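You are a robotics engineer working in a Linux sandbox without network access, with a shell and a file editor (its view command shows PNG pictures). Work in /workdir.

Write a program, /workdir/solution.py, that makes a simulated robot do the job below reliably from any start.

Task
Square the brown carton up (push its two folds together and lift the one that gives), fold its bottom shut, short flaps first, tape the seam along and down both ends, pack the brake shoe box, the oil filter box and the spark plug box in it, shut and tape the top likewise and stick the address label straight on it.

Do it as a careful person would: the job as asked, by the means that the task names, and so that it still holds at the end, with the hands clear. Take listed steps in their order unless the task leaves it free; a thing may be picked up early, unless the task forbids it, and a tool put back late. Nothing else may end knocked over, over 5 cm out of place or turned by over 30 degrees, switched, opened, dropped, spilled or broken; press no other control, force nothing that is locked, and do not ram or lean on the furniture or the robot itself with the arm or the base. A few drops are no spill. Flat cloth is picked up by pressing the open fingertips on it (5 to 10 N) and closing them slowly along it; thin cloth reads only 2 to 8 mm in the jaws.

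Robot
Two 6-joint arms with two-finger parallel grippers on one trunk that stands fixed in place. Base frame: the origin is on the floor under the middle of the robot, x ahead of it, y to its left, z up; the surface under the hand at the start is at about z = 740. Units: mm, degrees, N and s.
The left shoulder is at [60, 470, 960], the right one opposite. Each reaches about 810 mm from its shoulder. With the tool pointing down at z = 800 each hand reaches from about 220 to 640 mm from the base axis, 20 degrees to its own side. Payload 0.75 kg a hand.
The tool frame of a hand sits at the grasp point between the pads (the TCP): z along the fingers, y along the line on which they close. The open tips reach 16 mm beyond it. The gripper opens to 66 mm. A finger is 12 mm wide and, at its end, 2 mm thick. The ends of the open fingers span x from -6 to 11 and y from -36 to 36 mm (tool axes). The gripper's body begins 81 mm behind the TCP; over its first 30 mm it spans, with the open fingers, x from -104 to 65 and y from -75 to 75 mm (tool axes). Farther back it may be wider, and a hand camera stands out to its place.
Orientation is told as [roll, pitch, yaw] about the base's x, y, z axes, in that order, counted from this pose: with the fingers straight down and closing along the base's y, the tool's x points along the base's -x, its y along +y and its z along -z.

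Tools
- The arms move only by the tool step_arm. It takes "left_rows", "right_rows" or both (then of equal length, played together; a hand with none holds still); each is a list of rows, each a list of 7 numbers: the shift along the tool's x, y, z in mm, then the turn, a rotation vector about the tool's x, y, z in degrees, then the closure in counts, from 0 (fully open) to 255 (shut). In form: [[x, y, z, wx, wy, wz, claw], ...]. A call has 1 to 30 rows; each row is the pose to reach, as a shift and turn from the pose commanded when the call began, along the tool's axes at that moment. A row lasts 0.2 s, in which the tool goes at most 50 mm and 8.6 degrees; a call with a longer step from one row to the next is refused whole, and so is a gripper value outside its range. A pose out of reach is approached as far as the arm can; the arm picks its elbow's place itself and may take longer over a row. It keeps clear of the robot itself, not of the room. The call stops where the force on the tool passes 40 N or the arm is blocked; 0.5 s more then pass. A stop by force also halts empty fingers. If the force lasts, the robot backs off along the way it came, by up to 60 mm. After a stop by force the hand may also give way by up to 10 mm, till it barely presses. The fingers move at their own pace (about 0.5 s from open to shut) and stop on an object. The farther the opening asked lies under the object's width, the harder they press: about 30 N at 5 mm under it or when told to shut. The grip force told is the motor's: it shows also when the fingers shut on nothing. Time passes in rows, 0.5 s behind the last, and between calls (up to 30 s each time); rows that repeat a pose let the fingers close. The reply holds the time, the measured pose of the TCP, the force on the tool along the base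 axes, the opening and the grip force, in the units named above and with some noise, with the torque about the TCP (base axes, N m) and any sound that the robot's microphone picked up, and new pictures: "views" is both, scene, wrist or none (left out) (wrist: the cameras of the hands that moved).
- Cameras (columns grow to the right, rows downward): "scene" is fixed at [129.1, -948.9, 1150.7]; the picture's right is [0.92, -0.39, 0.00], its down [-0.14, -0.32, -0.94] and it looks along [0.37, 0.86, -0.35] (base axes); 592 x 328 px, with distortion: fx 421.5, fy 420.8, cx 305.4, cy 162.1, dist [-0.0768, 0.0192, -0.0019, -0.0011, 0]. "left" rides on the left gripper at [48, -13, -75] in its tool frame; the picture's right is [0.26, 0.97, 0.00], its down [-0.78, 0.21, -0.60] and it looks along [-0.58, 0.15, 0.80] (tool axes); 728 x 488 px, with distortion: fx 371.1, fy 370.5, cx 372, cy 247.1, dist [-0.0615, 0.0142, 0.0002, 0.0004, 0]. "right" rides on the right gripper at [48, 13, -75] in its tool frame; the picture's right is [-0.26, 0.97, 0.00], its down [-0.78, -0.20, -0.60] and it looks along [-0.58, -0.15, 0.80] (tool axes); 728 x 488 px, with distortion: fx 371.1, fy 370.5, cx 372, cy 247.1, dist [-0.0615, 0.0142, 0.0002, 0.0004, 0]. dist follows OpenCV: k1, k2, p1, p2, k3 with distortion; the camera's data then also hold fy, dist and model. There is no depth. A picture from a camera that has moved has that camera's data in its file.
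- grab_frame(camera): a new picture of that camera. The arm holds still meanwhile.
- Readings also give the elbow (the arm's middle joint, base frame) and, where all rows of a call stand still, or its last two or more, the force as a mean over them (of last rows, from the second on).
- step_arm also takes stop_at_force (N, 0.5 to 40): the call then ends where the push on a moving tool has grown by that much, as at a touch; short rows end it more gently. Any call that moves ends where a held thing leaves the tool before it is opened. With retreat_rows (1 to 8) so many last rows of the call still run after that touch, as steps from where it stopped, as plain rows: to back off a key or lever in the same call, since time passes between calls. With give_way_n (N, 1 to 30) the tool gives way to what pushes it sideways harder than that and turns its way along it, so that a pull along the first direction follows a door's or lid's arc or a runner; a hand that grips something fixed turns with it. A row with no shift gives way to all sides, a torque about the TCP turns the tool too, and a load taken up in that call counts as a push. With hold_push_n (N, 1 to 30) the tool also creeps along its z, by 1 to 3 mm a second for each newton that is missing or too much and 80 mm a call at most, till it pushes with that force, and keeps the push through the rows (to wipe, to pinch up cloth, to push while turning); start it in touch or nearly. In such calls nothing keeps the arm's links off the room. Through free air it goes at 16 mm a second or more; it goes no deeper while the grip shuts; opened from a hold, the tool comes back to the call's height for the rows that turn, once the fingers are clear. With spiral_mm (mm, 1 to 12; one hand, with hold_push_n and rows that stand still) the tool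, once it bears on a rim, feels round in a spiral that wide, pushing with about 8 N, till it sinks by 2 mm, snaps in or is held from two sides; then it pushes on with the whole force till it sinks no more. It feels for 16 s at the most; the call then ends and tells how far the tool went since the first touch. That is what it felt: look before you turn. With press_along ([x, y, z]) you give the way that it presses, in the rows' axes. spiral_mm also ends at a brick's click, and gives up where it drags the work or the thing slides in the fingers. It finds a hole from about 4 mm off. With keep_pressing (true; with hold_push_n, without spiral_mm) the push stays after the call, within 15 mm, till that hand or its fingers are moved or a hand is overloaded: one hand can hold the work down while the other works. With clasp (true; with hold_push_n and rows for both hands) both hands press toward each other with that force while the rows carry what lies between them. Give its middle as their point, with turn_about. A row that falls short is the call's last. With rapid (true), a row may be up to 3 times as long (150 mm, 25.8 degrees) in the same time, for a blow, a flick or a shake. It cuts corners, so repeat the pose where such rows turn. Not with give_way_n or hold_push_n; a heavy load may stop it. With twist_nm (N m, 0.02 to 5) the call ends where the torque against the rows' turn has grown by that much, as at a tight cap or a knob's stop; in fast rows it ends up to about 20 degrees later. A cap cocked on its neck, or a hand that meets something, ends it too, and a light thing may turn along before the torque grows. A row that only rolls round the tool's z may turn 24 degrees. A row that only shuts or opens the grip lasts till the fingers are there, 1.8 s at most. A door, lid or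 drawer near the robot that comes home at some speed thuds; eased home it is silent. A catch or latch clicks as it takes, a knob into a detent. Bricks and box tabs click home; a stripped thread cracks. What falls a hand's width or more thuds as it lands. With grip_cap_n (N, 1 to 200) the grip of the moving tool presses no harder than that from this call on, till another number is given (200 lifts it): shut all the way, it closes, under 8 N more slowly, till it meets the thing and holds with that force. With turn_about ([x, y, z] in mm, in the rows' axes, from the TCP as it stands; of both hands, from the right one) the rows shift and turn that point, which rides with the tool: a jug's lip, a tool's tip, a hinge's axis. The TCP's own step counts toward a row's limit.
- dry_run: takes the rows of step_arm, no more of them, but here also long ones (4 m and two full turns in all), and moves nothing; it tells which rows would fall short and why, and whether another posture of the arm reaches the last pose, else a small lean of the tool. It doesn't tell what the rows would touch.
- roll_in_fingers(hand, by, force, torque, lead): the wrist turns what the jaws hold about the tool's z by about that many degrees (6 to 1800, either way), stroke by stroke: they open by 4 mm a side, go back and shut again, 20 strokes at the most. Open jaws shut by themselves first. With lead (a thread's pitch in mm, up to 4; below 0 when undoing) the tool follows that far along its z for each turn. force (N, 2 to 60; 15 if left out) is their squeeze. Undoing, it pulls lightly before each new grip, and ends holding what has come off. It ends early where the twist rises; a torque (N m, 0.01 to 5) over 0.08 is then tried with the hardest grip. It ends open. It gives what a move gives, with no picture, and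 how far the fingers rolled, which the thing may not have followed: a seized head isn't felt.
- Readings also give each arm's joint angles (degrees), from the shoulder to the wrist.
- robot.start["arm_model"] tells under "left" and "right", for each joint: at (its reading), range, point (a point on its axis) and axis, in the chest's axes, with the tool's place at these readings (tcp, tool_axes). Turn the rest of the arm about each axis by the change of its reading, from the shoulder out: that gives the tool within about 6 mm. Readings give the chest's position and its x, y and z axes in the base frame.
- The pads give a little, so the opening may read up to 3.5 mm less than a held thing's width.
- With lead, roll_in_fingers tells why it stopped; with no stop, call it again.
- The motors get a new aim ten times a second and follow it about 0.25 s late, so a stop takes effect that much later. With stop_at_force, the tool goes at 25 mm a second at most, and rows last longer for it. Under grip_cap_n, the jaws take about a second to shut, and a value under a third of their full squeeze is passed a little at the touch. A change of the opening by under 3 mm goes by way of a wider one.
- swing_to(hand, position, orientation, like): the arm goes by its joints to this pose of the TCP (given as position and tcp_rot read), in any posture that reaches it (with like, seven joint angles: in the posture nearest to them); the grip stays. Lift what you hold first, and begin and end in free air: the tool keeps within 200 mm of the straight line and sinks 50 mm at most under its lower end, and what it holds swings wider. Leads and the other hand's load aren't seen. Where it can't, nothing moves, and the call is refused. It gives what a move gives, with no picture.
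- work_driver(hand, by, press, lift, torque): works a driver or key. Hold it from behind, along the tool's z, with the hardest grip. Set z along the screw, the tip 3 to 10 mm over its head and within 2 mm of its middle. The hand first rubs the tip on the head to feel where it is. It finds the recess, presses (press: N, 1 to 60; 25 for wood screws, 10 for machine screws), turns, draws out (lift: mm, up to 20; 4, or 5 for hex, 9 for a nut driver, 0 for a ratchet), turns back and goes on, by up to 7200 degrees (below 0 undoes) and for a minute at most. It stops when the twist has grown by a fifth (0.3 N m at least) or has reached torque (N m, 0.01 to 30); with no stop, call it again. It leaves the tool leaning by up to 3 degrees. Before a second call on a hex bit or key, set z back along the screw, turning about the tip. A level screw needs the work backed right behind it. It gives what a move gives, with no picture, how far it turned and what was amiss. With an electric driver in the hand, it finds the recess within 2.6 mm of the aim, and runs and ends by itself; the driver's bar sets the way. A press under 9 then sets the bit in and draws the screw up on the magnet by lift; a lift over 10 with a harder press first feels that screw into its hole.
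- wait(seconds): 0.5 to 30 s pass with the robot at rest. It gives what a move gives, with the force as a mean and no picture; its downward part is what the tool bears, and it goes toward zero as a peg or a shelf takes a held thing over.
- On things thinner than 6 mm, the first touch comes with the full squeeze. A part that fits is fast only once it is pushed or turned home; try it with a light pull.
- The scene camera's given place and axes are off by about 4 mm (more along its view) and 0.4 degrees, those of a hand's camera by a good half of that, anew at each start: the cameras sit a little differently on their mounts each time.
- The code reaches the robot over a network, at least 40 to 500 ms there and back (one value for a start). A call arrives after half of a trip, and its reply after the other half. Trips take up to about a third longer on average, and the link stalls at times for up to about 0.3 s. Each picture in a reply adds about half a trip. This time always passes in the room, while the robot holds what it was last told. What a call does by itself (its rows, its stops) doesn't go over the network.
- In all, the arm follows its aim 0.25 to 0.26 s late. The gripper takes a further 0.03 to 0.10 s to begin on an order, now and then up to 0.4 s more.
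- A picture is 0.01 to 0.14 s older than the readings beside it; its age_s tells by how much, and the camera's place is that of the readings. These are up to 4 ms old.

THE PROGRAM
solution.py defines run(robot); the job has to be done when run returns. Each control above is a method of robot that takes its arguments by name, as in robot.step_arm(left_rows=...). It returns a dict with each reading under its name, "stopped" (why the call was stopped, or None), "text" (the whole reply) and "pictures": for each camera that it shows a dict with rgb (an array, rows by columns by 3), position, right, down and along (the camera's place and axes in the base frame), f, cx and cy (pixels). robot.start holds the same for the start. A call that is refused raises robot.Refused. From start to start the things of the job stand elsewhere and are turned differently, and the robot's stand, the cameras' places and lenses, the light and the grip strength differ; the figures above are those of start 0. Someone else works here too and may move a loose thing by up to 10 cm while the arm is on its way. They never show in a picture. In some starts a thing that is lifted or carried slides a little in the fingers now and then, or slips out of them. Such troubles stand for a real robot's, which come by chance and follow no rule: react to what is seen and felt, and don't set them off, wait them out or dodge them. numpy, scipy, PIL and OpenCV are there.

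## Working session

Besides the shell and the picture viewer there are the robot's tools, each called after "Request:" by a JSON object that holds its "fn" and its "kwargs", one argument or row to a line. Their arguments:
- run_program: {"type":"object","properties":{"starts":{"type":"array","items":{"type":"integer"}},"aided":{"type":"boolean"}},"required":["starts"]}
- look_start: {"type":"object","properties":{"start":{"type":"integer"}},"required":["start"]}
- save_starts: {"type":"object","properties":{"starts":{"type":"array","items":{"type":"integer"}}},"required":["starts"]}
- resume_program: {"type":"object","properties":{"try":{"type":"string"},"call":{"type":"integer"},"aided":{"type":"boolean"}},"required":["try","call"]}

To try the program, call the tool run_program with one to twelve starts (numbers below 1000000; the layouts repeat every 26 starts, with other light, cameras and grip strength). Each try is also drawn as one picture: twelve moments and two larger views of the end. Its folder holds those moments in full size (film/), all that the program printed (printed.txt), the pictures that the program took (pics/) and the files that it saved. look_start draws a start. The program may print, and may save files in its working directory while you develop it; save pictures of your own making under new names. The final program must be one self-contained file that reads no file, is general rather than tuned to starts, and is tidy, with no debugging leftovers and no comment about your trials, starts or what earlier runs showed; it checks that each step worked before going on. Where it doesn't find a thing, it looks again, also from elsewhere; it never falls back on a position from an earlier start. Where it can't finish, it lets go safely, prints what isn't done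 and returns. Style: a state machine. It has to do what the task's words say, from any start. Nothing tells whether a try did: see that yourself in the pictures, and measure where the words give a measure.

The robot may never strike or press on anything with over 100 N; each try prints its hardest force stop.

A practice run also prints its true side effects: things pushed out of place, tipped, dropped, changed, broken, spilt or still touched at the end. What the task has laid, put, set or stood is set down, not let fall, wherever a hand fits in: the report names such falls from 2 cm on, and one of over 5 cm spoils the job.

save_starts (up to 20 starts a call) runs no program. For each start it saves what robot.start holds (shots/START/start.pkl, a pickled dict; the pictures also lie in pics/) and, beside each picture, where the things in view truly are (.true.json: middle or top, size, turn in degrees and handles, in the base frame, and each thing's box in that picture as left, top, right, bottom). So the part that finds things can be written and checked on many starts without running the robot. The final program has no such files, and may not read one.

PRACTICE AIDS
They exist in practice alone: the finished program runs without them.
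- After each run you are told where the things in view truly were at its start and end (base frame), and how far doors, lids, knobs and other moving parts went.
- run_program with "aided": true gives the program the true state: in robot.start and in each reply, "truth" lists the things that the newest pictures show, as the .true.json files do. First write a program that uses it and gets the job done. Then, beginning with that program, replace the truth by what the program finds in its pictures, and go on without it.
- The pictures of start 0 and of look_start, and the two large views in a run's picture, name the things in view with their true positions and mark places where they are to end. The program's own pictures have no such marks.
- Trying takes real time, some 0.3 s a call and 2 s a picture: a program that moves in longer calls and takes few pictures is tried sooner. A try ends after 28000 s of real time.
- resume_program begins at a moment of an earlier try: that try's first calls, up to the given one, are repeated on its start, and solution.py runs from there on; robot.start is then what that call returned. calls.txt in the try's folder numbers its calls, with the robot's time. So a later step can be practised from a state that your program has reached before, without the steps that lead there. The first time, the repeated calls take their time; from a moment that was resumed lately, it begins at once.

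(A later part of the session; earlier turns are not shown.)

```bash
cd /workdir/dev; ls -la; wc -l *.py
```

```text
total 252
drwxr-xr-x 2 agent agent  4096 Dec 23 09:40 .
drwxr-xr-x 9 agent agent  4096 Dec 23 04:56 ..
-rw-r--r-- 1 agent agent  5116 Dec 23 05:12 ba.py
-rw-r--r-- 1 agent agent   549 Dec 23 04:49 base.py
-rw-r--r-- 1 agent agent  1456 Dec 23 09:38 cal.py
-rw-r--r-- 1 agent agent  1547 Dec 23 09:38 cal0.py
-rw-r--r-- 1 agent agent  3011 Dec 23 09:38 cal1.py
-rw-r--r-- 1 agent agent  1512 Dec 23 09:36 cal2.py
-rw-r--r-- 1 agent agent   959 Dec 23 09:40 cal3.py
-rw-r--r-- 1 agent agent  2572 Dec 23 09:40 cal4.py
-rw-r--r-- 1 agent agent   303 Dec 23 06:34 ck.py
-rw-r--r-- 1 agent agent  5830 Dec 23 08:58 ck_state.py
-rw-r--r-- 1 agent agent  2340 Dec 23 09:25 design.py
-rw-r--r-- 1 agent agent  2441 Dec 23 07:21 dry.py
-rw-r--r-- 1 agent agent   967 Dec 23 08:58 e_a.py
-rw-r--r-- 1 agent agent  1173 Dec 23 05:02 e_cal.py
-rw-r--r-- 1 agent agent  1988 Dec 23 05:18 e_gun.py
-rw-r--r-- 1 agent agent  1674 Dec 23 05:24 e_gun2.py
-rw-r--r-- 1 agent agent   675 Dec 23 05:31 e_hand.py
-rw-r--r-- 1 agent agent  1201 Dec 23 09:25 e_s.py
-rw-r--r-- 1 agent agent  1234 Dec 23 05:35 e_sq.py
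-rw-r--r-- 1 agent agent  1670 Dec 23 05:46 e_sq2.py
-rw-r--r-- 1 agent agent    69 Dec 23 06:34 e_sq3.py
-rw-r--r-- 1 agent agent  1969 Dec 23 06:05 e_tape.py
-rw-r--r-- 1 agent agent  2128 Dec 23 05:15 fitcal.py
-rw-r--r-- 1 agent agent  1082 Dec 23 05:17 fitsag.py
-rw-r--r-- 1 agent agent  7254 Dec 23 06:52 geo.py
-rw-r--r-- 1 agent agent  4304 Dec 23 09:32 kin.py
-rw-r--r-- 1 agent agent  1851 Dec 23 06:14 lay.py
-rwxr-xr-x 1 agent agent   134 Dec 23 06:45 mk.sh
-rw-r--r-- 1 agent agent   896 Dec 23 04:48 mont.py
-rw-r--r-- 1 agent agent 11357 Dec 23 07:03 mot.py
-rw-r--r-- 1 agent agent   534 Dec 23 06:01 nose.py
-rwxr-xr-x 1 agent agent   571 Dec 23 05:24 o.sh
-rw-r--r-- 1 agent agent  1209 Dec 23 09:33 obj.py
-rw-r--r-- 1 agent agent 12186 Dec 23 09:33 per.py
-rw-r--r-- 1 agent agent  5001 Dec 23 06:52 pln.py
-rw-r--r-- 1 agent agent  1869 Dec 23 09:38 pt.py
-rw-r--r-- 1 agent agent   896 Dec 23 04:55 sift_test.py
-rw-r--r-- 1 agent agent  1531 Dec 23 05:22 tools.py
-rw-r--r-- 1 agent agent  1886 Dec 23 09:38 vis.py
-rw-r--r-- 1 agent agent  6160 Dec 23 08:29 xb.py
-rw-r--r-- 1 agent agent  4174 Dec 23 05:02 xbot.py
-rw-r--r-- 1 agent agent  4991 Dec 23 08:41 xc.py
-rw-r--r-- 1 agent agent  6416 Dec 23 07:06 xf.py
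-rw-r--r-- 1 agent agent  3666 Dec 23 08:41 xg.py
-rw-r--r-- 1 agent agent  2131 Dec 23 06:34 xs.py
-rw-r--r-- 1 agent agent   558 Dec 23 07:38 zoom.py
    91 ba.py
    10 base.py
    23 cal.py
    23 cal0.py
    43 cal1.py
    25 cal2.py
    16 cal3.py
    37 cal4.py
     6 ck.py
     2 ck_state.py
    44 design.py
    44 dry.py
    14 e_a.py
    24 e_cal.py
    26 e_gun.py
    32 e_gun2.py
    12 e_hand.py
    18 e_s.py
    21 e_sq.py
    27 e_sq2.py
     3 e_sq3.py
    27 e_tape.py
    43 fitcal.py
    20 fitsag.py
   159 geo.py
   148 kin.py
    31 lay.py
    18 mont.py
   248 mot.py
    12 nose.py
    33 obj.py
   236 per.py
   103 pln.py
    36 pt.py
    16 sift_test.py
    27 tools.py
    41 vis.py
   109 xb.py
    75 xbot.py
    64 xc.py
    92 xf.py
    58 xg.py
    31 xs.py
     7 zoom.py
  2175 total
```

```bash
cd /workdir/dev; cat kin.py vis.py geo.py
```

```text
import functools
import itertools
import math
import numpy as np
import cv2
from scipy.spatial.transform import Rotation as Rot
from scipy.optimize import least_squares

HANDS = ('left', 'right')
TABLE = 740.0
EX, EY, EZ = np.eye(3)
DOWN = np.diag([-1.0, 1.0, -1.0])
SHOULDER = {'left': np.array([60.0, 470.0, 960.0]), 'right': np.array([60.0, -470.0, 960.0])}
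SIGN = {'left': np.array([-1, 1, 1, -1, 1, -1.0]), 'right': np.ones(6)}
Q_LO = np.array([-175, -104, 2, -175, -105, -175.0])
Q_HI = np.array([175, 70, 178, 175, 126, 175.0])
UPPER, UPPER_BEND, FORE, WRIST = math.hypot(60, 300), math.degrees(math.atan2(60, 300)), 300.0, 199.7


def vec(*a):
    return np.array(a, float)


def unit(v):
    v = np.asarray(v, float)
    return v / np.linalg.norm(v)


def rx(d):
    c, s = math.cos(math.radians(d)), math.sin(math.radians(d))
    return np.array([[1, 0, 0], [0, c, -s], [0, s, c]])


def ry(d):
    c, s = math.cos(math.radians(d)), math.sin(math.radians(d))
    return np.array([[c, 0, s], [0, 1, 0], [-s, 0, c]])


def rz(d):
    c, s = math.cos(math.radians(d)), math.sin(math.radians(d))
    return np.array([[c, -s, 0], [s, c, 0], [0, 0, 1]])


def expm(w):
    """Rotation matrix of a rotation vector in degrees."""
    return cv2.Rodrigues(np.radians(np.asarray(w, float)))[0]


def logm(R):
    return Rot.from_matrix(R).as_rotvec(degrees=True)


def from_rpy(r):
    return rz(r[2]) @ ry(r[1]) @ rx(r[0]) @ DOWN


def to_rpy(R):
    return Rot.from_matrix(R @ DOWN).as_euler('xyz', degrees=True)


def aim(z, y):
    """Tool axes with the fingers along z, closing as nearly along y as can be."""
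    z = unit(z)
    y = unit(np.asarray(y, float) - z * np.dot(y, z))
    return np.column_stack([np.cross(y, z), y, z])


def pose(p, R=np.eye(3)):
    T = np.eye(4)
    T[:3, :3], T[:3, 3] = R, p
    return T


def inv(T):
    return pose(-T[:3, :3].T @ T[:3, 3], T[:3, :3].T)


def apply(T, P):
    return np.asarray(P, float) @ T[:3, :3].T + T[:3, 3]


def wrap(a, period=360.0):
    return (a + period / 2) % period - period / 2


def chain(hand, q):
    """Tool pose, and a point on and the direction of each joint axis."""
    R1 = rz(q[0])
    R2 = R1 @ ry(q[1])
    R3 = R2 @ ry(q[2])
    R4 = R3 @ rz(q[3])
    R5 = R4 @ ry(q[4])
    s = SHOULDER[hand]
    e = s + R2 @ vec(60, 0, 300)
    w = e + FORE * R3[:, 2]
    T = pose(w + WRIST * R5[:, 2], R5 @ rz(q[5]))
    return T, np.array([s, s, e, w, w, w]), np.array([EZ, R1[:, 1], R1[:, 1], R3[:, 2], R4[:, 1], R5[:, 2]])


def fk(hand, q):
    return chain(hand, q)[0]


def ik(hand, T, near=None):
    """Joint angles for a tool pose (the wrist's posture nearest to `near`), or None beyond the arm's length."""
    w = T[:3, 3] - WRIST * T[:3, 2] - SHOULDER[hand]
    r, d = math.hypot(w[0], w[1]), np.linalg.norm(w)
    c = (d * d - UPPER ** 2 - FORE ** 2) / (2 * UPPER * FORE)
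    if abs(c) > 1:
        return None
    bend = math.acos(c)
    q1 = math.degrees(math.atan2(w[1], w[0]))
    q2 = math.degrees(math.atan2(r, w[2]) - math.atan2(FORE * math.sin(bend), UPPER + FORE * c)) - UPPER_BEND
    q3 = math.degrees(bend) + UPPER_BEND
    M = (rz(q1) @ ry(q2 + q3)).T @ T[:3, :3]
    q5 = math.degrees(math.acos(min(1, max(-1, M[2, 2]))))
    q4 = math.degrees(math.atan2(M[1, 2], M[0, 2]))
    q6 = math.degrees(math.atan2(M[2, 1], -M[2, 0]))
    a, b = vec(q1, q2, q3, q4, q5, q6), vec(q1, q2, q3, wrap(q4 + 180), -q5, wrap(q6 + 180))
    if near is None:
        return a
    for q in (a, b):
        q[[3, 5]] = near[[3, 5]] + wrap(q[[3, 5]] - near[[3, 5]])
    return a if np.abs(a - near).sum() <= np.abs(b - near).sum() else b


def slack(q):
    """Degrees left to the nearest joint stop or to the stretched elbow."""
    if q is None:
        return -99.0
    return float(min((q - Q_LO).min(), (Q_HI - q).min(), q[2] - 22))


def joints(hand, reading):
    return np.delete(np.array(reading[hand + '_joint angles'], float), 2) * SIGN[hand]


def read_pose(hand, reading):
    return pose(reading[hand + '_position'], from_rpy(reading[hand + '_tcp_rot']))


def blend(A, B, s):
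    return pose(A[:3, 3] + s * (B[:3, 3] - A[:3, 3]), A[:3, :3] @ expm(s * logm(A[:3, :3].T @ B[:3, :3])))


def apart(A, B):
    return float(np.linalg.norm(A[:3, 3] - B[:3, 3])), float(np.linalg.norm(logm(A[:3, :3].T @ B[:3, :3])))


class View:
    """A picture with its lens and the camera's pose (columns: right, down, along)."""

    def __init__(self, pic):
        self.rgb = np.ascontiguousarray(pic['rgb'])
        self.h, self.w = self.rgb.shape[:2]
        self.K = np.array([[pic['f'], 0, pic['cx']], [0, pic.get('fy', pic['f']), pic['cy']], [0, 0, 1.0]])
        self.dist = np.array(pic.get('dist', np.zeros(5)), float)
        u, _, vt = np.linalg.svd(np.column_stack([pic['right'], pic['down'], pic['along']]))
        self.T = pose(pic['position'], u @ vt)

    def project(self, P, T=None):
        T = self.T if T is None else T
        c = (np.asarray(P, float) - T[:3, 3]) @ T[:3, :3]
        z = np.maximum(c[..., 2], 1e-3)
        x, y = c[..., 0] / z, c[..., 1] / z
        r2 = np.minimum(x * x + y * y, 2.5)
        k1, k2, p1, p2, k3 = self.dist
        s = 1 + r2 * (k1 + r2 * (k2 + r2 * k3))
        xc, yc = np.clip(x, -2, 2), np.clip(y, -2, 2)
        u = x * s + 2 * p1 * xc * yc + p2 * (r2 + 2 * xc * xc)
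        v = y * s + p1 * (r2 + 2 * yc * yc) + 2 * p2 * xc * yc
        return np.stack([self.K[0, 0] * u + self.K[0, 2], self.K[1, 1] * v + self.K[1, 2]], -1)

    def shows(self, px):
        return sample(self.free, px[None])[0] > 0.9 if len(px) else np.zeros(0, bool)

    def rays(self, px, T=None):
        T = self.T if T is None else T
        n = cv2.undistortPoints(np.asarray(px, float).reshape(-1, 1, 2), self.K, self.dist).reshape(-1, 2)
        return np.column_stack([n, np.ones(len(n))]) @ T[:3, :3].T

    def on_level(self, px, z, T=None):
        T = self.T if T is None else T
        d = self.rays(px, T)
        return T[:3, 3] + d * ((z - T[2, 3]) / np.minimum(d[:, 2], -1e-6))[:, None]


CAMERA = {hand: pose((47.6, -12.5 * side, -75), aim((-0.5766, 0.1524 * side, 0.8027), (-0.7759, 0.2057 * side, -0.5964)))
          for hand, side in zip(HANDS, (1, -1))}


def block(T, xs, ys, zs):
    """A box given by its extents in the frame T: its centre's pose and half sizes."""
    lo, hi = np.array([xs, ys, zs], float).T
    return T @ pose((lo + hi) / 2), (hi - lo) / 2


HAND_PARTS = [((-38, 25), (-75, 75), (-104, -78)), ((25, 63), (-25, 25), (-97, -73)),
              ((-115, -38), (-25, 25), (-145, -98)), ((-35, 35), (-35, 35), (-230, -104))]
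FINGER_ALONG, FINGER_THICK = [0, 15, 35, 55, 75, 93], [2, 7, 14, 24, 28, 28]


def balls(part):
    """A box as balls (x, y, z, radius) that fill it, and its corners."""
    lo, hi = np.array(part, float).T
    r = (hi - lo).min() / 2
    axes = [np.linspace(a + r, b - r, 1 + math.ceil((b - a - 2 * r) / (1.5 * r))) for a, b in zip(lo, hi)]
    inside = [(*p, r) for p in itertools.product(*axes)]
    return inside + [(*p, 3) for p in itertools.product(*zip(lo + 3, hi - 3))]


def hand_balls(width, skip):
    """The hand as balls, without the last `skip` mm of the fingertips."""
    found = [ball for part in HAND_PARTS for ball in balls(part)]
    for along in (1, 7, 14, 22, 32, 44, 58, 75):
        if along > skip:
            r, s = np.interp(along, FINGER_ALONG, FINGER_THICK) / 2, along / 73
            found += [(x, side * (width / 2 + 0.087 * along + r), 15 - along, r) for side in (-1, 1)
                      for x in np.linspace(r - 1.5 - 26.5 * s, 8.5 + 21.5 * s - r, 2 if along < 20 else 3)]
    return np.array(found)


def hand_blocks(T, width):
    fingers = [((-14, 18), (-width / 2 - 14, width / 2 + 14), (-20, 15)),
               ((-28, 30), (-width / 2 - 28, width / 2 + 28), (-78, -20))]
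    return [block(T, *part) for part in HAND_PARTS + fingers]


def link_blocks(hand, q):
    _, P, _ = chain(hand, q)
    return [block(pose(a, aim(b - a, np.cross(b - a, EZ + 0.01))), (-r, r), (-r, r), (-20, np.linalg.norm(b - a) + 20))
            for a, b, r in ((P[1], P[2], 42), (P[2], P[3], 36))]


def distances(points, blocks, within):
    """Distance of each point to the table or the nearest box, as far as it is under `within`."""
    flat = points.reshape(-1, 3)
    lo, hi = flat.min(0) - within, flat.max(0) + within
    least = np.minimum(flat[:, 2] - TABLE, within)
    for T, half in blocks:
        span = np.abs(T[:3, :3]) @ half
        if (T[:3, 3] + span > lo).all() and (T[:3, 3] - span < hi).all():
            d = np.abs((flat - T[:3, 3]) @ T[:3, :3]) - half
            out = np.maximum(d, 0)
            deep = np.minimum(np.maximum(np.maximum(d[:, 0], d[:, 1]), d[:, 2]), 0)
            least = np.minimum(least, np.sqrt(np.einsum('ij,ij->i', out, out)) + deep)
    return least.reshape(points.shape[:-1])


LONG, WIDE, TALL, FLAP = 220.0, 150.0, 101.0, 76.0
SIDES = ('front', 'right', 'back', 'left')
ROBOT_STAND = block(np.eye(4), (-400, 175), (-700, 700), (700, 853))


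class Carton:
    """The carton. Its frame lies in its middle: x along the long walls, y toward the top, z from front to back."""

    def __init__(self, T, shear=2.0, flaps=None):
        self.T, self.shear = T, shear
        self.flaps = {(side, end): 0.0 for side in SIDES for end in (-1, 1)}
        self.flaps.update(flaps or {})

    def but(self, T=None, shear=None, flaps=None):
        return Carton(self.T if T is None else T, self.shear if shear is None else shear, {**self.flaps, **(flaps or {})})

    def wall(self, side):
        """Frame in the middle of a wall's card: y toward the top, z outward."""
        u = ry(-self.shear) @ EX
        at, out = (-WIDE / 2 * u, -EZ) if side in ('front', 'back') else (LONG / 2 * EX, np.cross(EY, u))
        sign = 1 if side in ('front', 'right') else -1
        return self.T @ pose(sign * (at + 2 * out), aim(sign * out, EY))

    def flap(self, side, end, angle=None):
        """Frame on a flap's crease: y toward its free edge, z outward."""
        angle = self.flaps[side, end] if angle is None else angle
        crease = 50.8 if side in ('front', 'back') else 46.8
        return self.wall(side) @ pose((0, end * crease, 0), rz(90 - 90 * end) @ rx(-angle))

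    def blocks(self):
        boxes = []
        for side in SIDES:
            half = LONG / 2 if side in ('front', 'back') else WIDE / 2
            boxes.append(block(self.wall(side), (-half, half), (-TALL / 2, TALL / 2), (-1.5, 1.5)))
            boxes += [block(self.flap(side, end), (3 - half, half - 3), (0, FLAP), (-1.5, 1.5)) for end in (-1, 1)]
        return boxes

    @staticmethod
    def lying(front, shear, flaps=None):
        """The carton on its front wall, from the frame under that wall's middle."""
        return Carton(front @ pose(3.5 * EZ + WIDE / 2 * ry(-shear) @ EX), shear, flaps)


class Room:
    """What one arm has to keep clear of."""

    def __init__(self, hand, blocks, width=66.0, skip=0.0):
        self.hand, self.blocks = hand, list(blocks) + [ROBOT_STAND]
        self.balls = hand_balls(width, skip)

    def gap(self, q):
        T, P, _ = chain(self.hand, q)
        points = np.vstack([apply(T, self.balls[:, :3]), P[2] + np.linspace(0, 1, 9)[:, None] * (P[3] - P[2])])
        return (distances(points, self.blocks, 70) - np.append(self.balls[:, 3], [38] * 9)).min()

    def way(self, start, goal, offset, margin=18.0):
        """A clear path of joint angles, by two random trees that grow toward each other."""
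        scale = vec(8, 8, 6, 3, 3.5, 1.5)
        ends = [(q, self.gap(q) - 2) for q in (start, goal)]

        def free(a, b):
            n = int(np.linalg.norm((b - a) * scale) / 14) + 1
            for k in np.argsort(np.arange(1, n + 1) * 0.618 % 1) + 1:
                q = a + (b - a) * k / n
                need = min([margin] + [gap + 0.12 * np.linalg.norm((q - end) * scale) for end, gap in ends])
                if slack(q - offset) < 0.6 or self.gap(q) < need:
                    return False
            return True

        def tidy(path):
            for _ in range(25):
                if len(path) > 2:
                    i, j = sorted(rng.choice(len(path), 2, replace=False))
                    if j > i + 1 and free(path[i], path[j]):
                        path = path[:i + 1] + path[j:]
            return path

        rng = np.random.default_rng(0)
        if free(start, goal):
            return [goal]
        trees = [[(start, None)], [(goal, None)]]
        for k in range(900):
            grown, other = trees[k % 2], trees[1 - k % 2]
            mix = start + rng.uniform(-0.1, 1.1) * (goal - start)
            aimed = mix + vec(0, -12, 0, 0, 0, 0) + rng.normal(0, 1, 6) * vec(12, 14, 16, 15, 15, 15) * (0.5 + k / 200)
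            node = min(grown, key=lambda n: np.linalg.norm((n[0] - aimed) * scale))
            q = node[0] + (aimed - node[0]) * min(1, 110 / np.linalg.norm((aimed - node[0]) * scale))
            if not free(node[0], q):
                continue
            grown.append((q, node))
            near = min(other, key=lambda n: np.linalg.norm((n[0] - q) * scale))
            if free(q, near[0]):
                halves = [[], []]
                for half, n in zip(halves, (grown[-1], near)):
                    while n is not None:
                        half.append(n[0])
                        n = n[1]
                return tidy(halves[k % 2][::-1] + halves[1 - k % 2])[1:]
        return None
```

```bash
cd /workdir/dev; cat pln.py mot.py
```

```text
def turns(axis, degrees):
    """Rotations about one axis by many angles."""
    return Rot.from_rotvec(np.outer(degrees, axis), degrees=True).as_matrix()


def poses_at(at, R, point):
    """Tool poses with the axes R that put the tool's `point` at `at`."""
    T = np.tile(np.eye(4), (len(R), 1, 1))
    T[:, :3, :3], T[:, :3, 3] = R, at - np.einsum('nij,nj->ni', R, np.broadcast_to(point, (len(R), 3)))
    return T


def all_axes():
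    """Tool axes spread evenly over all that point level or down."""
    axes = []
    for tilt in range(0, 91, 10):
        for around in np.linspace(0, 360, 1 + int(32 * math.sin(math.radians(tilt))), endpoint=False):
            axes.append(rz(around) @ ry(tilt) @ rz(-around) @ DOWN @ turns(EZ, range(0, 360, 18)))
    return np.concatenate(axes)


AXES = all_axes()


def ik_all(hand, T):
    """Joint angles for many poses, in both postures of the wrist, with the index of each one's pose."""
    w = T[:, :3, 3] - WRIST * T[:, :3, 2] - SHOULDER[hand]
    r = np.hypot(w[:, 0], w[:, 1])
    c = np.clip((r * r + w[:, 2] ** 2 - UPPER ** 2 - FORE ** 2) / (2 * UPPER * FORE), -1, 1)
    bend = np.arccos(c)
    q1 = np.degrees(np.arctan2(w[:, 1], w[:, 0]))
    q2 = np.degrees(np.arctan2(r, w[:, 2]) - np.arctan2(FORE * np.sin(bend), UPPER + FORE * c)) - UPPER_BEND
    q3 = np.degrees(bend) + UPPER_BEND
    M = (turns(EZ, q1) @ turns(EY, q2 + q3)).transpose(0, 2, 1) @ T[:, :3, :3]
    q5 = np.degrees(np.arccos(np.clip(M[:, 2, 2], -1, 1)))
    q4, q6 = np.degrees(np.arctan2(M[:, 1, 2], M[:, 0, 2])), np.degrees(np.arctan2(M[:, 2, 1], -M[:, 2, 0]))
    q = np.vstack([np.column_stack([q1, q2, q3, q4, q5, q6]),
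                   np.column_stack([q1, q2, q3, wrap(q4 + 180), -q5, wrap(q6 + 180)])])
    return q, np.tile(np.arange(len(T)), 2)


class Key:
    """A moment of a move: the poses that would do, their costs, and what must stay clear then."""

    def __init__(self, poses, blocks, cost=0.0, width=0.0, touch=True):
        self.poses, self.blocks, self.width, self.touch = np.reshape(poses, (-1, 4, 4)), blocks, width, touch
        self.cost = np.zeros(len(self.poses)) + cost

    def options(self, hand, offset, most=200):
        """Joint angles, poses and costs of the choices that are in reach and clear."""
        q, index = ik_all(hand, self.poses)
        room = np.minimum(np.minimum(q - offset - Q_LO, Q_HI - q + offset).min(1), q[:, 2] - 22)
        cost = self.cost[index] + (np.maximum(14 - room, 0) / 5) ** 2 + (np.maximum(22 - np.abs(q[:, 4]), 0) / 7) ** 2
        keep = np.flatnonzero(room > 3.5)
        keep = keep[np.argsort(cost[keep])][:4 * most]
        q, T, cost = q[keep], self.poses[index[keep]], cost[keep]
        if not len(q):
            return q, T, cost
        hand_shape = hand_balls(self.width, 12 if self.touch else 0)
        share = np.clip((15 - hand_shape[:, 2]) / 60, 0.1, 1) if self.touch else 1
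        world = hand_shape[:, :3] @ T[:, :3, :3].transpose(0, 2, 1) + T[:, None, :3, 3]
        gap = ((distances(world, self.blocks + [ROBOT_STAND], 56) - hand_shape[:, 3]) / share).min(1)
        elbow = SHOULDER[hand] + turns(EZ, q[:, 0]) @ turns(EY, q[:, 1]) @ vec(60, 0, 300)
        wrist = T[:, :3, 3] - WRIST * T[:, :3, 2]
        forearm = elbow[:, None] + np.linspace(0.3, 1, 8)[:, None] * (wrist - elbow)[:, None]
        gap = np.minimum(gap, distances(forearm, self.blocks + [ROBOT_STAND], 60).min(1) - 38)
        cost = cost + (np.maximum(20 - gap, 0) / 5) ** 2
        keep = np.flatnonzero(gap > 2)
        keep = keep[np.argsort(cost[keep])][:2 * most]
        return q[keep], T[keep], cost[keep]


def pointing(at, blocks, toward, spread=50.0, point=vec(3.5, 0, 14), **more):
    """The shut fingertips at a point, the hand pointing roughly `toward`."""
    off = np.degrees(np.arccos(np.clip(AXES[:, :, 2] @ unit(toward), -1, 1)))
    near = off < spread
    return Key(poses_at(at, AXES[near], point), blocks, 2 * (off[near] / spread) ** 2, **more)


def choose(arm, keys, start=None):
    """The cheapest smooth run through the keys: its cost, its poses and its first joint angles."""
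    layers, total, before = [], None, None
    for key in keys:
        q, T, cost = key.options(arm.hand, arm.offset)
        if not len(q):
            return math.inf, [], None
        if before is None and start is None:
            total, came = cost + np.abs(q - arm.q) @ vec(0, 0, 0, 1, 1, 1) / 200, None
        else:
            if before is None:
                before, total = start[None], np.zeros(1)
            step = np.abs(q[:, None] - before[None])
            ways = total + (step[..., 3:] ** 2).sum(-1) / 400 + np.where(step.max(-1) > 60, np.inf, 0)
            total, came = cost + ways.min(1), ways.argmin(1)
        layers.append((q, T, came))
        before = q
    k, poses = int(total.argmin()), []
    for q, T, came in layers[::-1]:
        poses.insert(0, T[k])
        first, k = q[k], None if came is None else came[k]
    return float(total.min()), poses, first

# Servo model, per joint: sag (degrees per N m of weight), friction at rest and its growth with the load.
SAG = vec(0, 0.154, 0.11, 0.6, 0.4, 0)
STICK = vec(0.24, 0.15, 0.10, 0.30, 0.12, 0.42)
STICK_LOAD = vec(0, 0.07, 0.085, 0.1, 0.06, 0.5)
FLEX = vec(0, 0.03, -0.2, 0, 0, 0)
GIVE = vec(0.78, 0.2, 0.17, 0.6, 0.4, 2.0)
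OPEN, SHUT = 0, 255


def opening(width):
    return int(round(255 * (1 - width / 66)))


class Trouble(Exception):
    """A step did not work."""


class Arm:
    """One arm: turns true tool poses into commands, allowing for joint offsets, sag and friction."""

    def __init__(self, hand, reading):
        self.hand = hand
        self.offset = np.zeros(6)
        self.mount = np.eye(4)
        self.load = (0.0, np.zeros(3))
        self.way = np.zeros(6)
        self.bias = np.zeros(6)
        self.point = vec(3.5, 0, 15)
        self.grip = OPEN if reading[hand + '_gripper_width'] > 60 else SHUT
        self.take(reading)
        self.adopt()

    def take(self, reading):
        self.read = read_pose(self.hand, reading)
        q = ik(self.hand, self.read, joints(self.hand, reading))
        self.q_read = joints(self.hand, reading) if q is None else q
        self.width = reading[self.hand + '_gripper_width']
        self.force = np.array(reading[self.hand + '_force'], float)

    def adopt(self):
        """Takes the pose that the arm is in as its goal."""
        self.sent, self.q, self.goal = self.read.copy(), self.true_joints(self.q_read), self.actual
        self.way, self.bias, self.press = np.zeros(6), np.zeros(6), np.zeros(3)

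    def weight(self, q):
        T, P, A = chain(self.hand, q)
        tau = np.zeros(6)
        for mass, at, n in ((0.8, (P[1] + P[2]) / 2, 2), (0.75, (P[2] + P[3]) / 2, 3),
                            (1.0, apply(T, (0, 0, -120)), 6), (self.load[0], apply(T, self.load[1]), 6)):
            d = at - P[:n]
            tau[:n] += 0.00981 * mass * (A[:n, 1] * d[:, 0] - A[:n, 0] * d[:, 1])
        return tau

    def true_joints(self, q_read, offset=None):
        return q_read + (self.offset if offset is None else offset) + FLEX * self.weight(q_read)

    @property
    def actual(self):
        return fk(self.hand, self.true_joints(self.q_read))

    def command(self, q, way, press=None):
        tau = self.weight(q)
        aimed = q - self.offset - (FLEX + SAG) * tau + way * (STICK + STICK_LOAD * np.abs(tau)) + self.bias
        if press is not None and press.any():
            T, P, A = chain(self.hand, q)
            aimed += GIVE * (A * np.cross(apply(T, self.point) - P, press)).sum(1) / 1000
        return np.clip(aimed, Q_LO + 0.1, Q_HI - 0.1)

    def reaches(self, poses, start=None, margin=1.5):
        """The last joint angles if the arm can pass through all poses in turn, else None."""
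        q = self.q if start is None else start
        for T in poses:
            q = ik(self.hand, T, q)
            if q is None or slack(q - self.offset) < margin:
                return None
        return q


class Body:
    """Both arms and the cameras."""

    def __init__(self, robot):
        self.robot = robot
        self.last = robot.start
        self.arm = {h: Arm(h, robot.start) for h in HANDS}
        self.left, self.right = self.arm['left'], self.arm['right']
        self.scene_fix = np.eye(4)

    def note(self, reply):
        if 'left_position' in reply:
            self.last = reply
            for arm in self.arm.values():
                arm.take(reply)
        return reply

    def move(self, left=None, right=None, grips=None, press=None, speed=30.0, turn=6.0, hold=0, least=1, **options):
        """Plays lists of true tool poses, the two hands in step; `press` holds the push to have at each or at the end."""
        plan = {h: np.reshape(p, (-1, 4, 4)) for h, p in (('left', left), ('right', right)) if p is not None}
        for h in {**(grips or {}), **(press or {})}:
            plan.setdefault(h, self.arm[h].goal[None])
            self.arm[h].grip = (grips or {}).get(h, self.arm[h].grip)
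        count, keys = max(len(p) for p in plan.values()), {}
        for h, p in plan.items():
            arm = self.arm[h]
            push = np.reshape((press or {}).get(h, arm.press), (-1, 3))
            push = push if len(push) == count else np.linspace(arm.press, push[0], count + 1)[1:]
            keys[h] = [(arm.goal, arm.press)] + [(p[min(i, len(p) - 1)], push[i]) for i in range(count)]
        rows = {h: [] for h in plan}
        for i in range(count):
            gaps = [(*apart(k[i][0], k[i + 1][0]), np.linalg.norm(k[i + 1][1] - k[i][1])) for k in keys.values()]
            n = max(math.ceil(least / count), math.ceil((np.array(gaps) / (speed, turn, 2.0)).max() - 1e-6))
            for h, k in keys.items():
                (A, a), (B, b) = k[i], k[i + 1]
                rows[h] += [(blend(A, B, s), a + s * (b - a)) for s in np.arange(1, n + 1) / n]
        steps = {}
        for h in plan:
            arm, steps[h] = self.arm[h], []
            q, way, turning = arm.q, arm.way.copy(), arm.q.copy()
            for T, push in rows[h] + rows[h][-1:] * hold:
                q = ik(h, T, q)
                if q is None or slack(q - arm.offset) < 0.5:
                    raise Trouble(f'the {h} arm does not reach {np.round(T[:3, 3])} {np.round(to_rpy(T[:3, :3]))} {q}')
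                moved = np.abs(q - turning) > 0.06
                way = np.where(moved, np.sign(q - turning), way)
                turning = np.where(moved, q, turning)
                steps[h].append((T, q, way, push, fk(h, arm.command(q, way, push))))
        return self.send(steps, options)

    def send(self, steps, options):
        spread = {h: [] for h in steps}
        before = {h: self.arm[h].sent for h in steps}
        for row in zip(*steps.values()):
            gaps = np.array([apart(before[h], s[4]) for h, s in zip(steps, row)]) / (49.0, 8.4)
            n = max(1, math.ceil(gaps.max()))
            for h, s in zip(steps, row):
                spread[h] += [s[:4] + (blend(before[h], s[4], (k + 1) / n),) for k in range(n)]
                before[h] = s[4]
        total = len(next(iter(spread.values())))
        size = math.ceil(total / math.ceil(total / 30))
        for first in range(0, total, size):
            rows = {}
            for h, s in spread.items():
                local = [inv(self.arm[h].sent) @ step[4] for step in s[first:first + size]]
                rows[h + '_rows'] = [[*map(float, D[:3, 3]), *map(float, logm(D[:3, :3])), self.arm[h].grip]
                                     for D in local]
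            reply = self.note(self.robot.step_arm(**rows, **options))
            for h, s in spread.items():
                arm = self.arm[h]
                if reply['stopped']:
                    arm.adopt()
                else:
                    arm.goal, arm.q, arm.way, arm.press, arm.sent = s[first:first + size][-1]
            if reply['stopped']:
                return False
        return True

    def swing(self, hand, T, q=None):
        """Goes to a pose by the joints; this also ties the command to a known pose."""
        arm = self.arm[hand]
        if q is None:
            q = ik(hand, T, arm.q)
            if slack(q) < 2:
                q = ik(hand, T)
        if slack(q) < 1:
            raise Trouble(f'the {hand} arm does not reach {np.round(T[:3, 3])}')
        arm.bias = np.zeros(6)
        way = np.where(np.abs(q - arm.q) > 0.06, np.sign(q - arm.q), arm.way)
        qc = arm.command(q, way)
        sent = fk(hand, qc)
        try:
            reply = self.note(self.robot.swing_to(
                hand=hand, position=[float(a) for a in sent[:3, 3]], orientation=[float(a) for a in to_rpy(sent[:3, :3])],
                like=[float(a) for a in np.insert(qc * SIGN[hand], 2, 0)]))
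        except self.robot.Refused as why:
            raise Trouble(f'the {hand} arm cannot swing: {why}')
        if reply['stopped']:
            arm.adopt()
            return False
        arm.goal, arm.q, arm.way, arm.press, arm.sent = T.copy(), q, way, np.zeros(3), sent
        return True

    def room(self, hand, blocks, width=None, skip=0.0):
        """The obstacles for one arm: the given boxes and the other arm where it stands."""
        other = self.arm[HANDS[hand == 'left']]
        blocks = list(blocks) + hand_blocks(other.goal, other.width) + link_blocks(other.hand, other.q)
        return Room(hand, blocks, self.arm[hand].width if width is None else width, skip)

    def travel(self, hand, T, blocks, q=None, grip=None):
        """Goes through free air to a pose, round the obstacles."""
        arm = self.arm[hand]
        if q is None:
            postures = [ik(hand, T, arm.q), ik(hand, T), ik(hand, T, vec(0, 0, 90, 0, -60, 0))]
            q = next((p for p in postures if p is not None and slack(p - arm.offset) > 2), None)
        if q is None:
            raise Trouble(f'the {hand} arm does not reach {np.round(T[:3, 3])}')
        width = arm.width if grip is None else max(arm.width, 66 * (1 - grip / 255))
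        path = self.room(hand, blocks, width).way(arm.q, q, arm.offset)
        if path is None:
            raise Trouble(f'the {hand} arm finds no clear way')
        arm.bias, steps, before = np.zeros(6), [], arm.q
        arm.grip = arm.grip if grip is None else grip
        for p in path:
            n = 1 + int(np.max(np.abs(p - before) / (3.5, 3.5, 4.5, 6, 6, 7)))
            way = np.where(np.abs(p - before) > 0.06, np.sign(p - before), arm.way)
            for s in np.arange(1, n + 1) / n:
                at = before + s * (p - before)
                steps.append((fk(hand, at), at, way, np.zeros(3), fk(hand, arm.command(at, way))))
            before = p
        return self.send({hand: steps}, {})

    def settle(self, *hands, within=1.2):
        """Takes out what is left of the error in free air."""
        for _ in range(3):
            steps = {}
            for h in hands:
                arm = self.arm[h]
                off, turned = apart(arm.actual, arm.goal)
                if off > within or turned > within * 0.7:
                    error = arm.q - arm.true_joints(arm.q_read)
                    big = np.abs(error) > 0.05
                    same = big & (np.sign(error) == arm.way)
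                    arm.bias = arm.bias + np.where(same | (big & (np.abs(error) > 0.4)), error, 0)
                    way = np.where(big, np.sign(error), arm.way)
                    steps[h] = [(arm.goal, arm.q, way, arm.press, fk(h, arm.command(arm.q, way, arm.press)))]
            if not steps:
                return
            self.send(steps, {})

    def grasp(self, **grips):
        self.move(grips=grips, hold=2)

    def look(self, camera):
        return self.placed(camera, self.note(self.robot.grab_frame(camera=camera))['pictures'][camera])

    def placed(self, camera, picture):
        """The picture, with its camera where it truly is."""
        view = View(picture)
        view.camera, view.told = camera, view.T.copy()
        if camera == 'scene':
            view.T = view.told @ self.scene_fix
        else:
            arm = self.arm[camera]
            view.q_read, view.local, view.width = arm.q_read.copy(), inv(arm.read) @ view.told, arm.width
            view.tool = arm.actual
            view.T = view.tool @ view.local @ arm.mount
        return view
```

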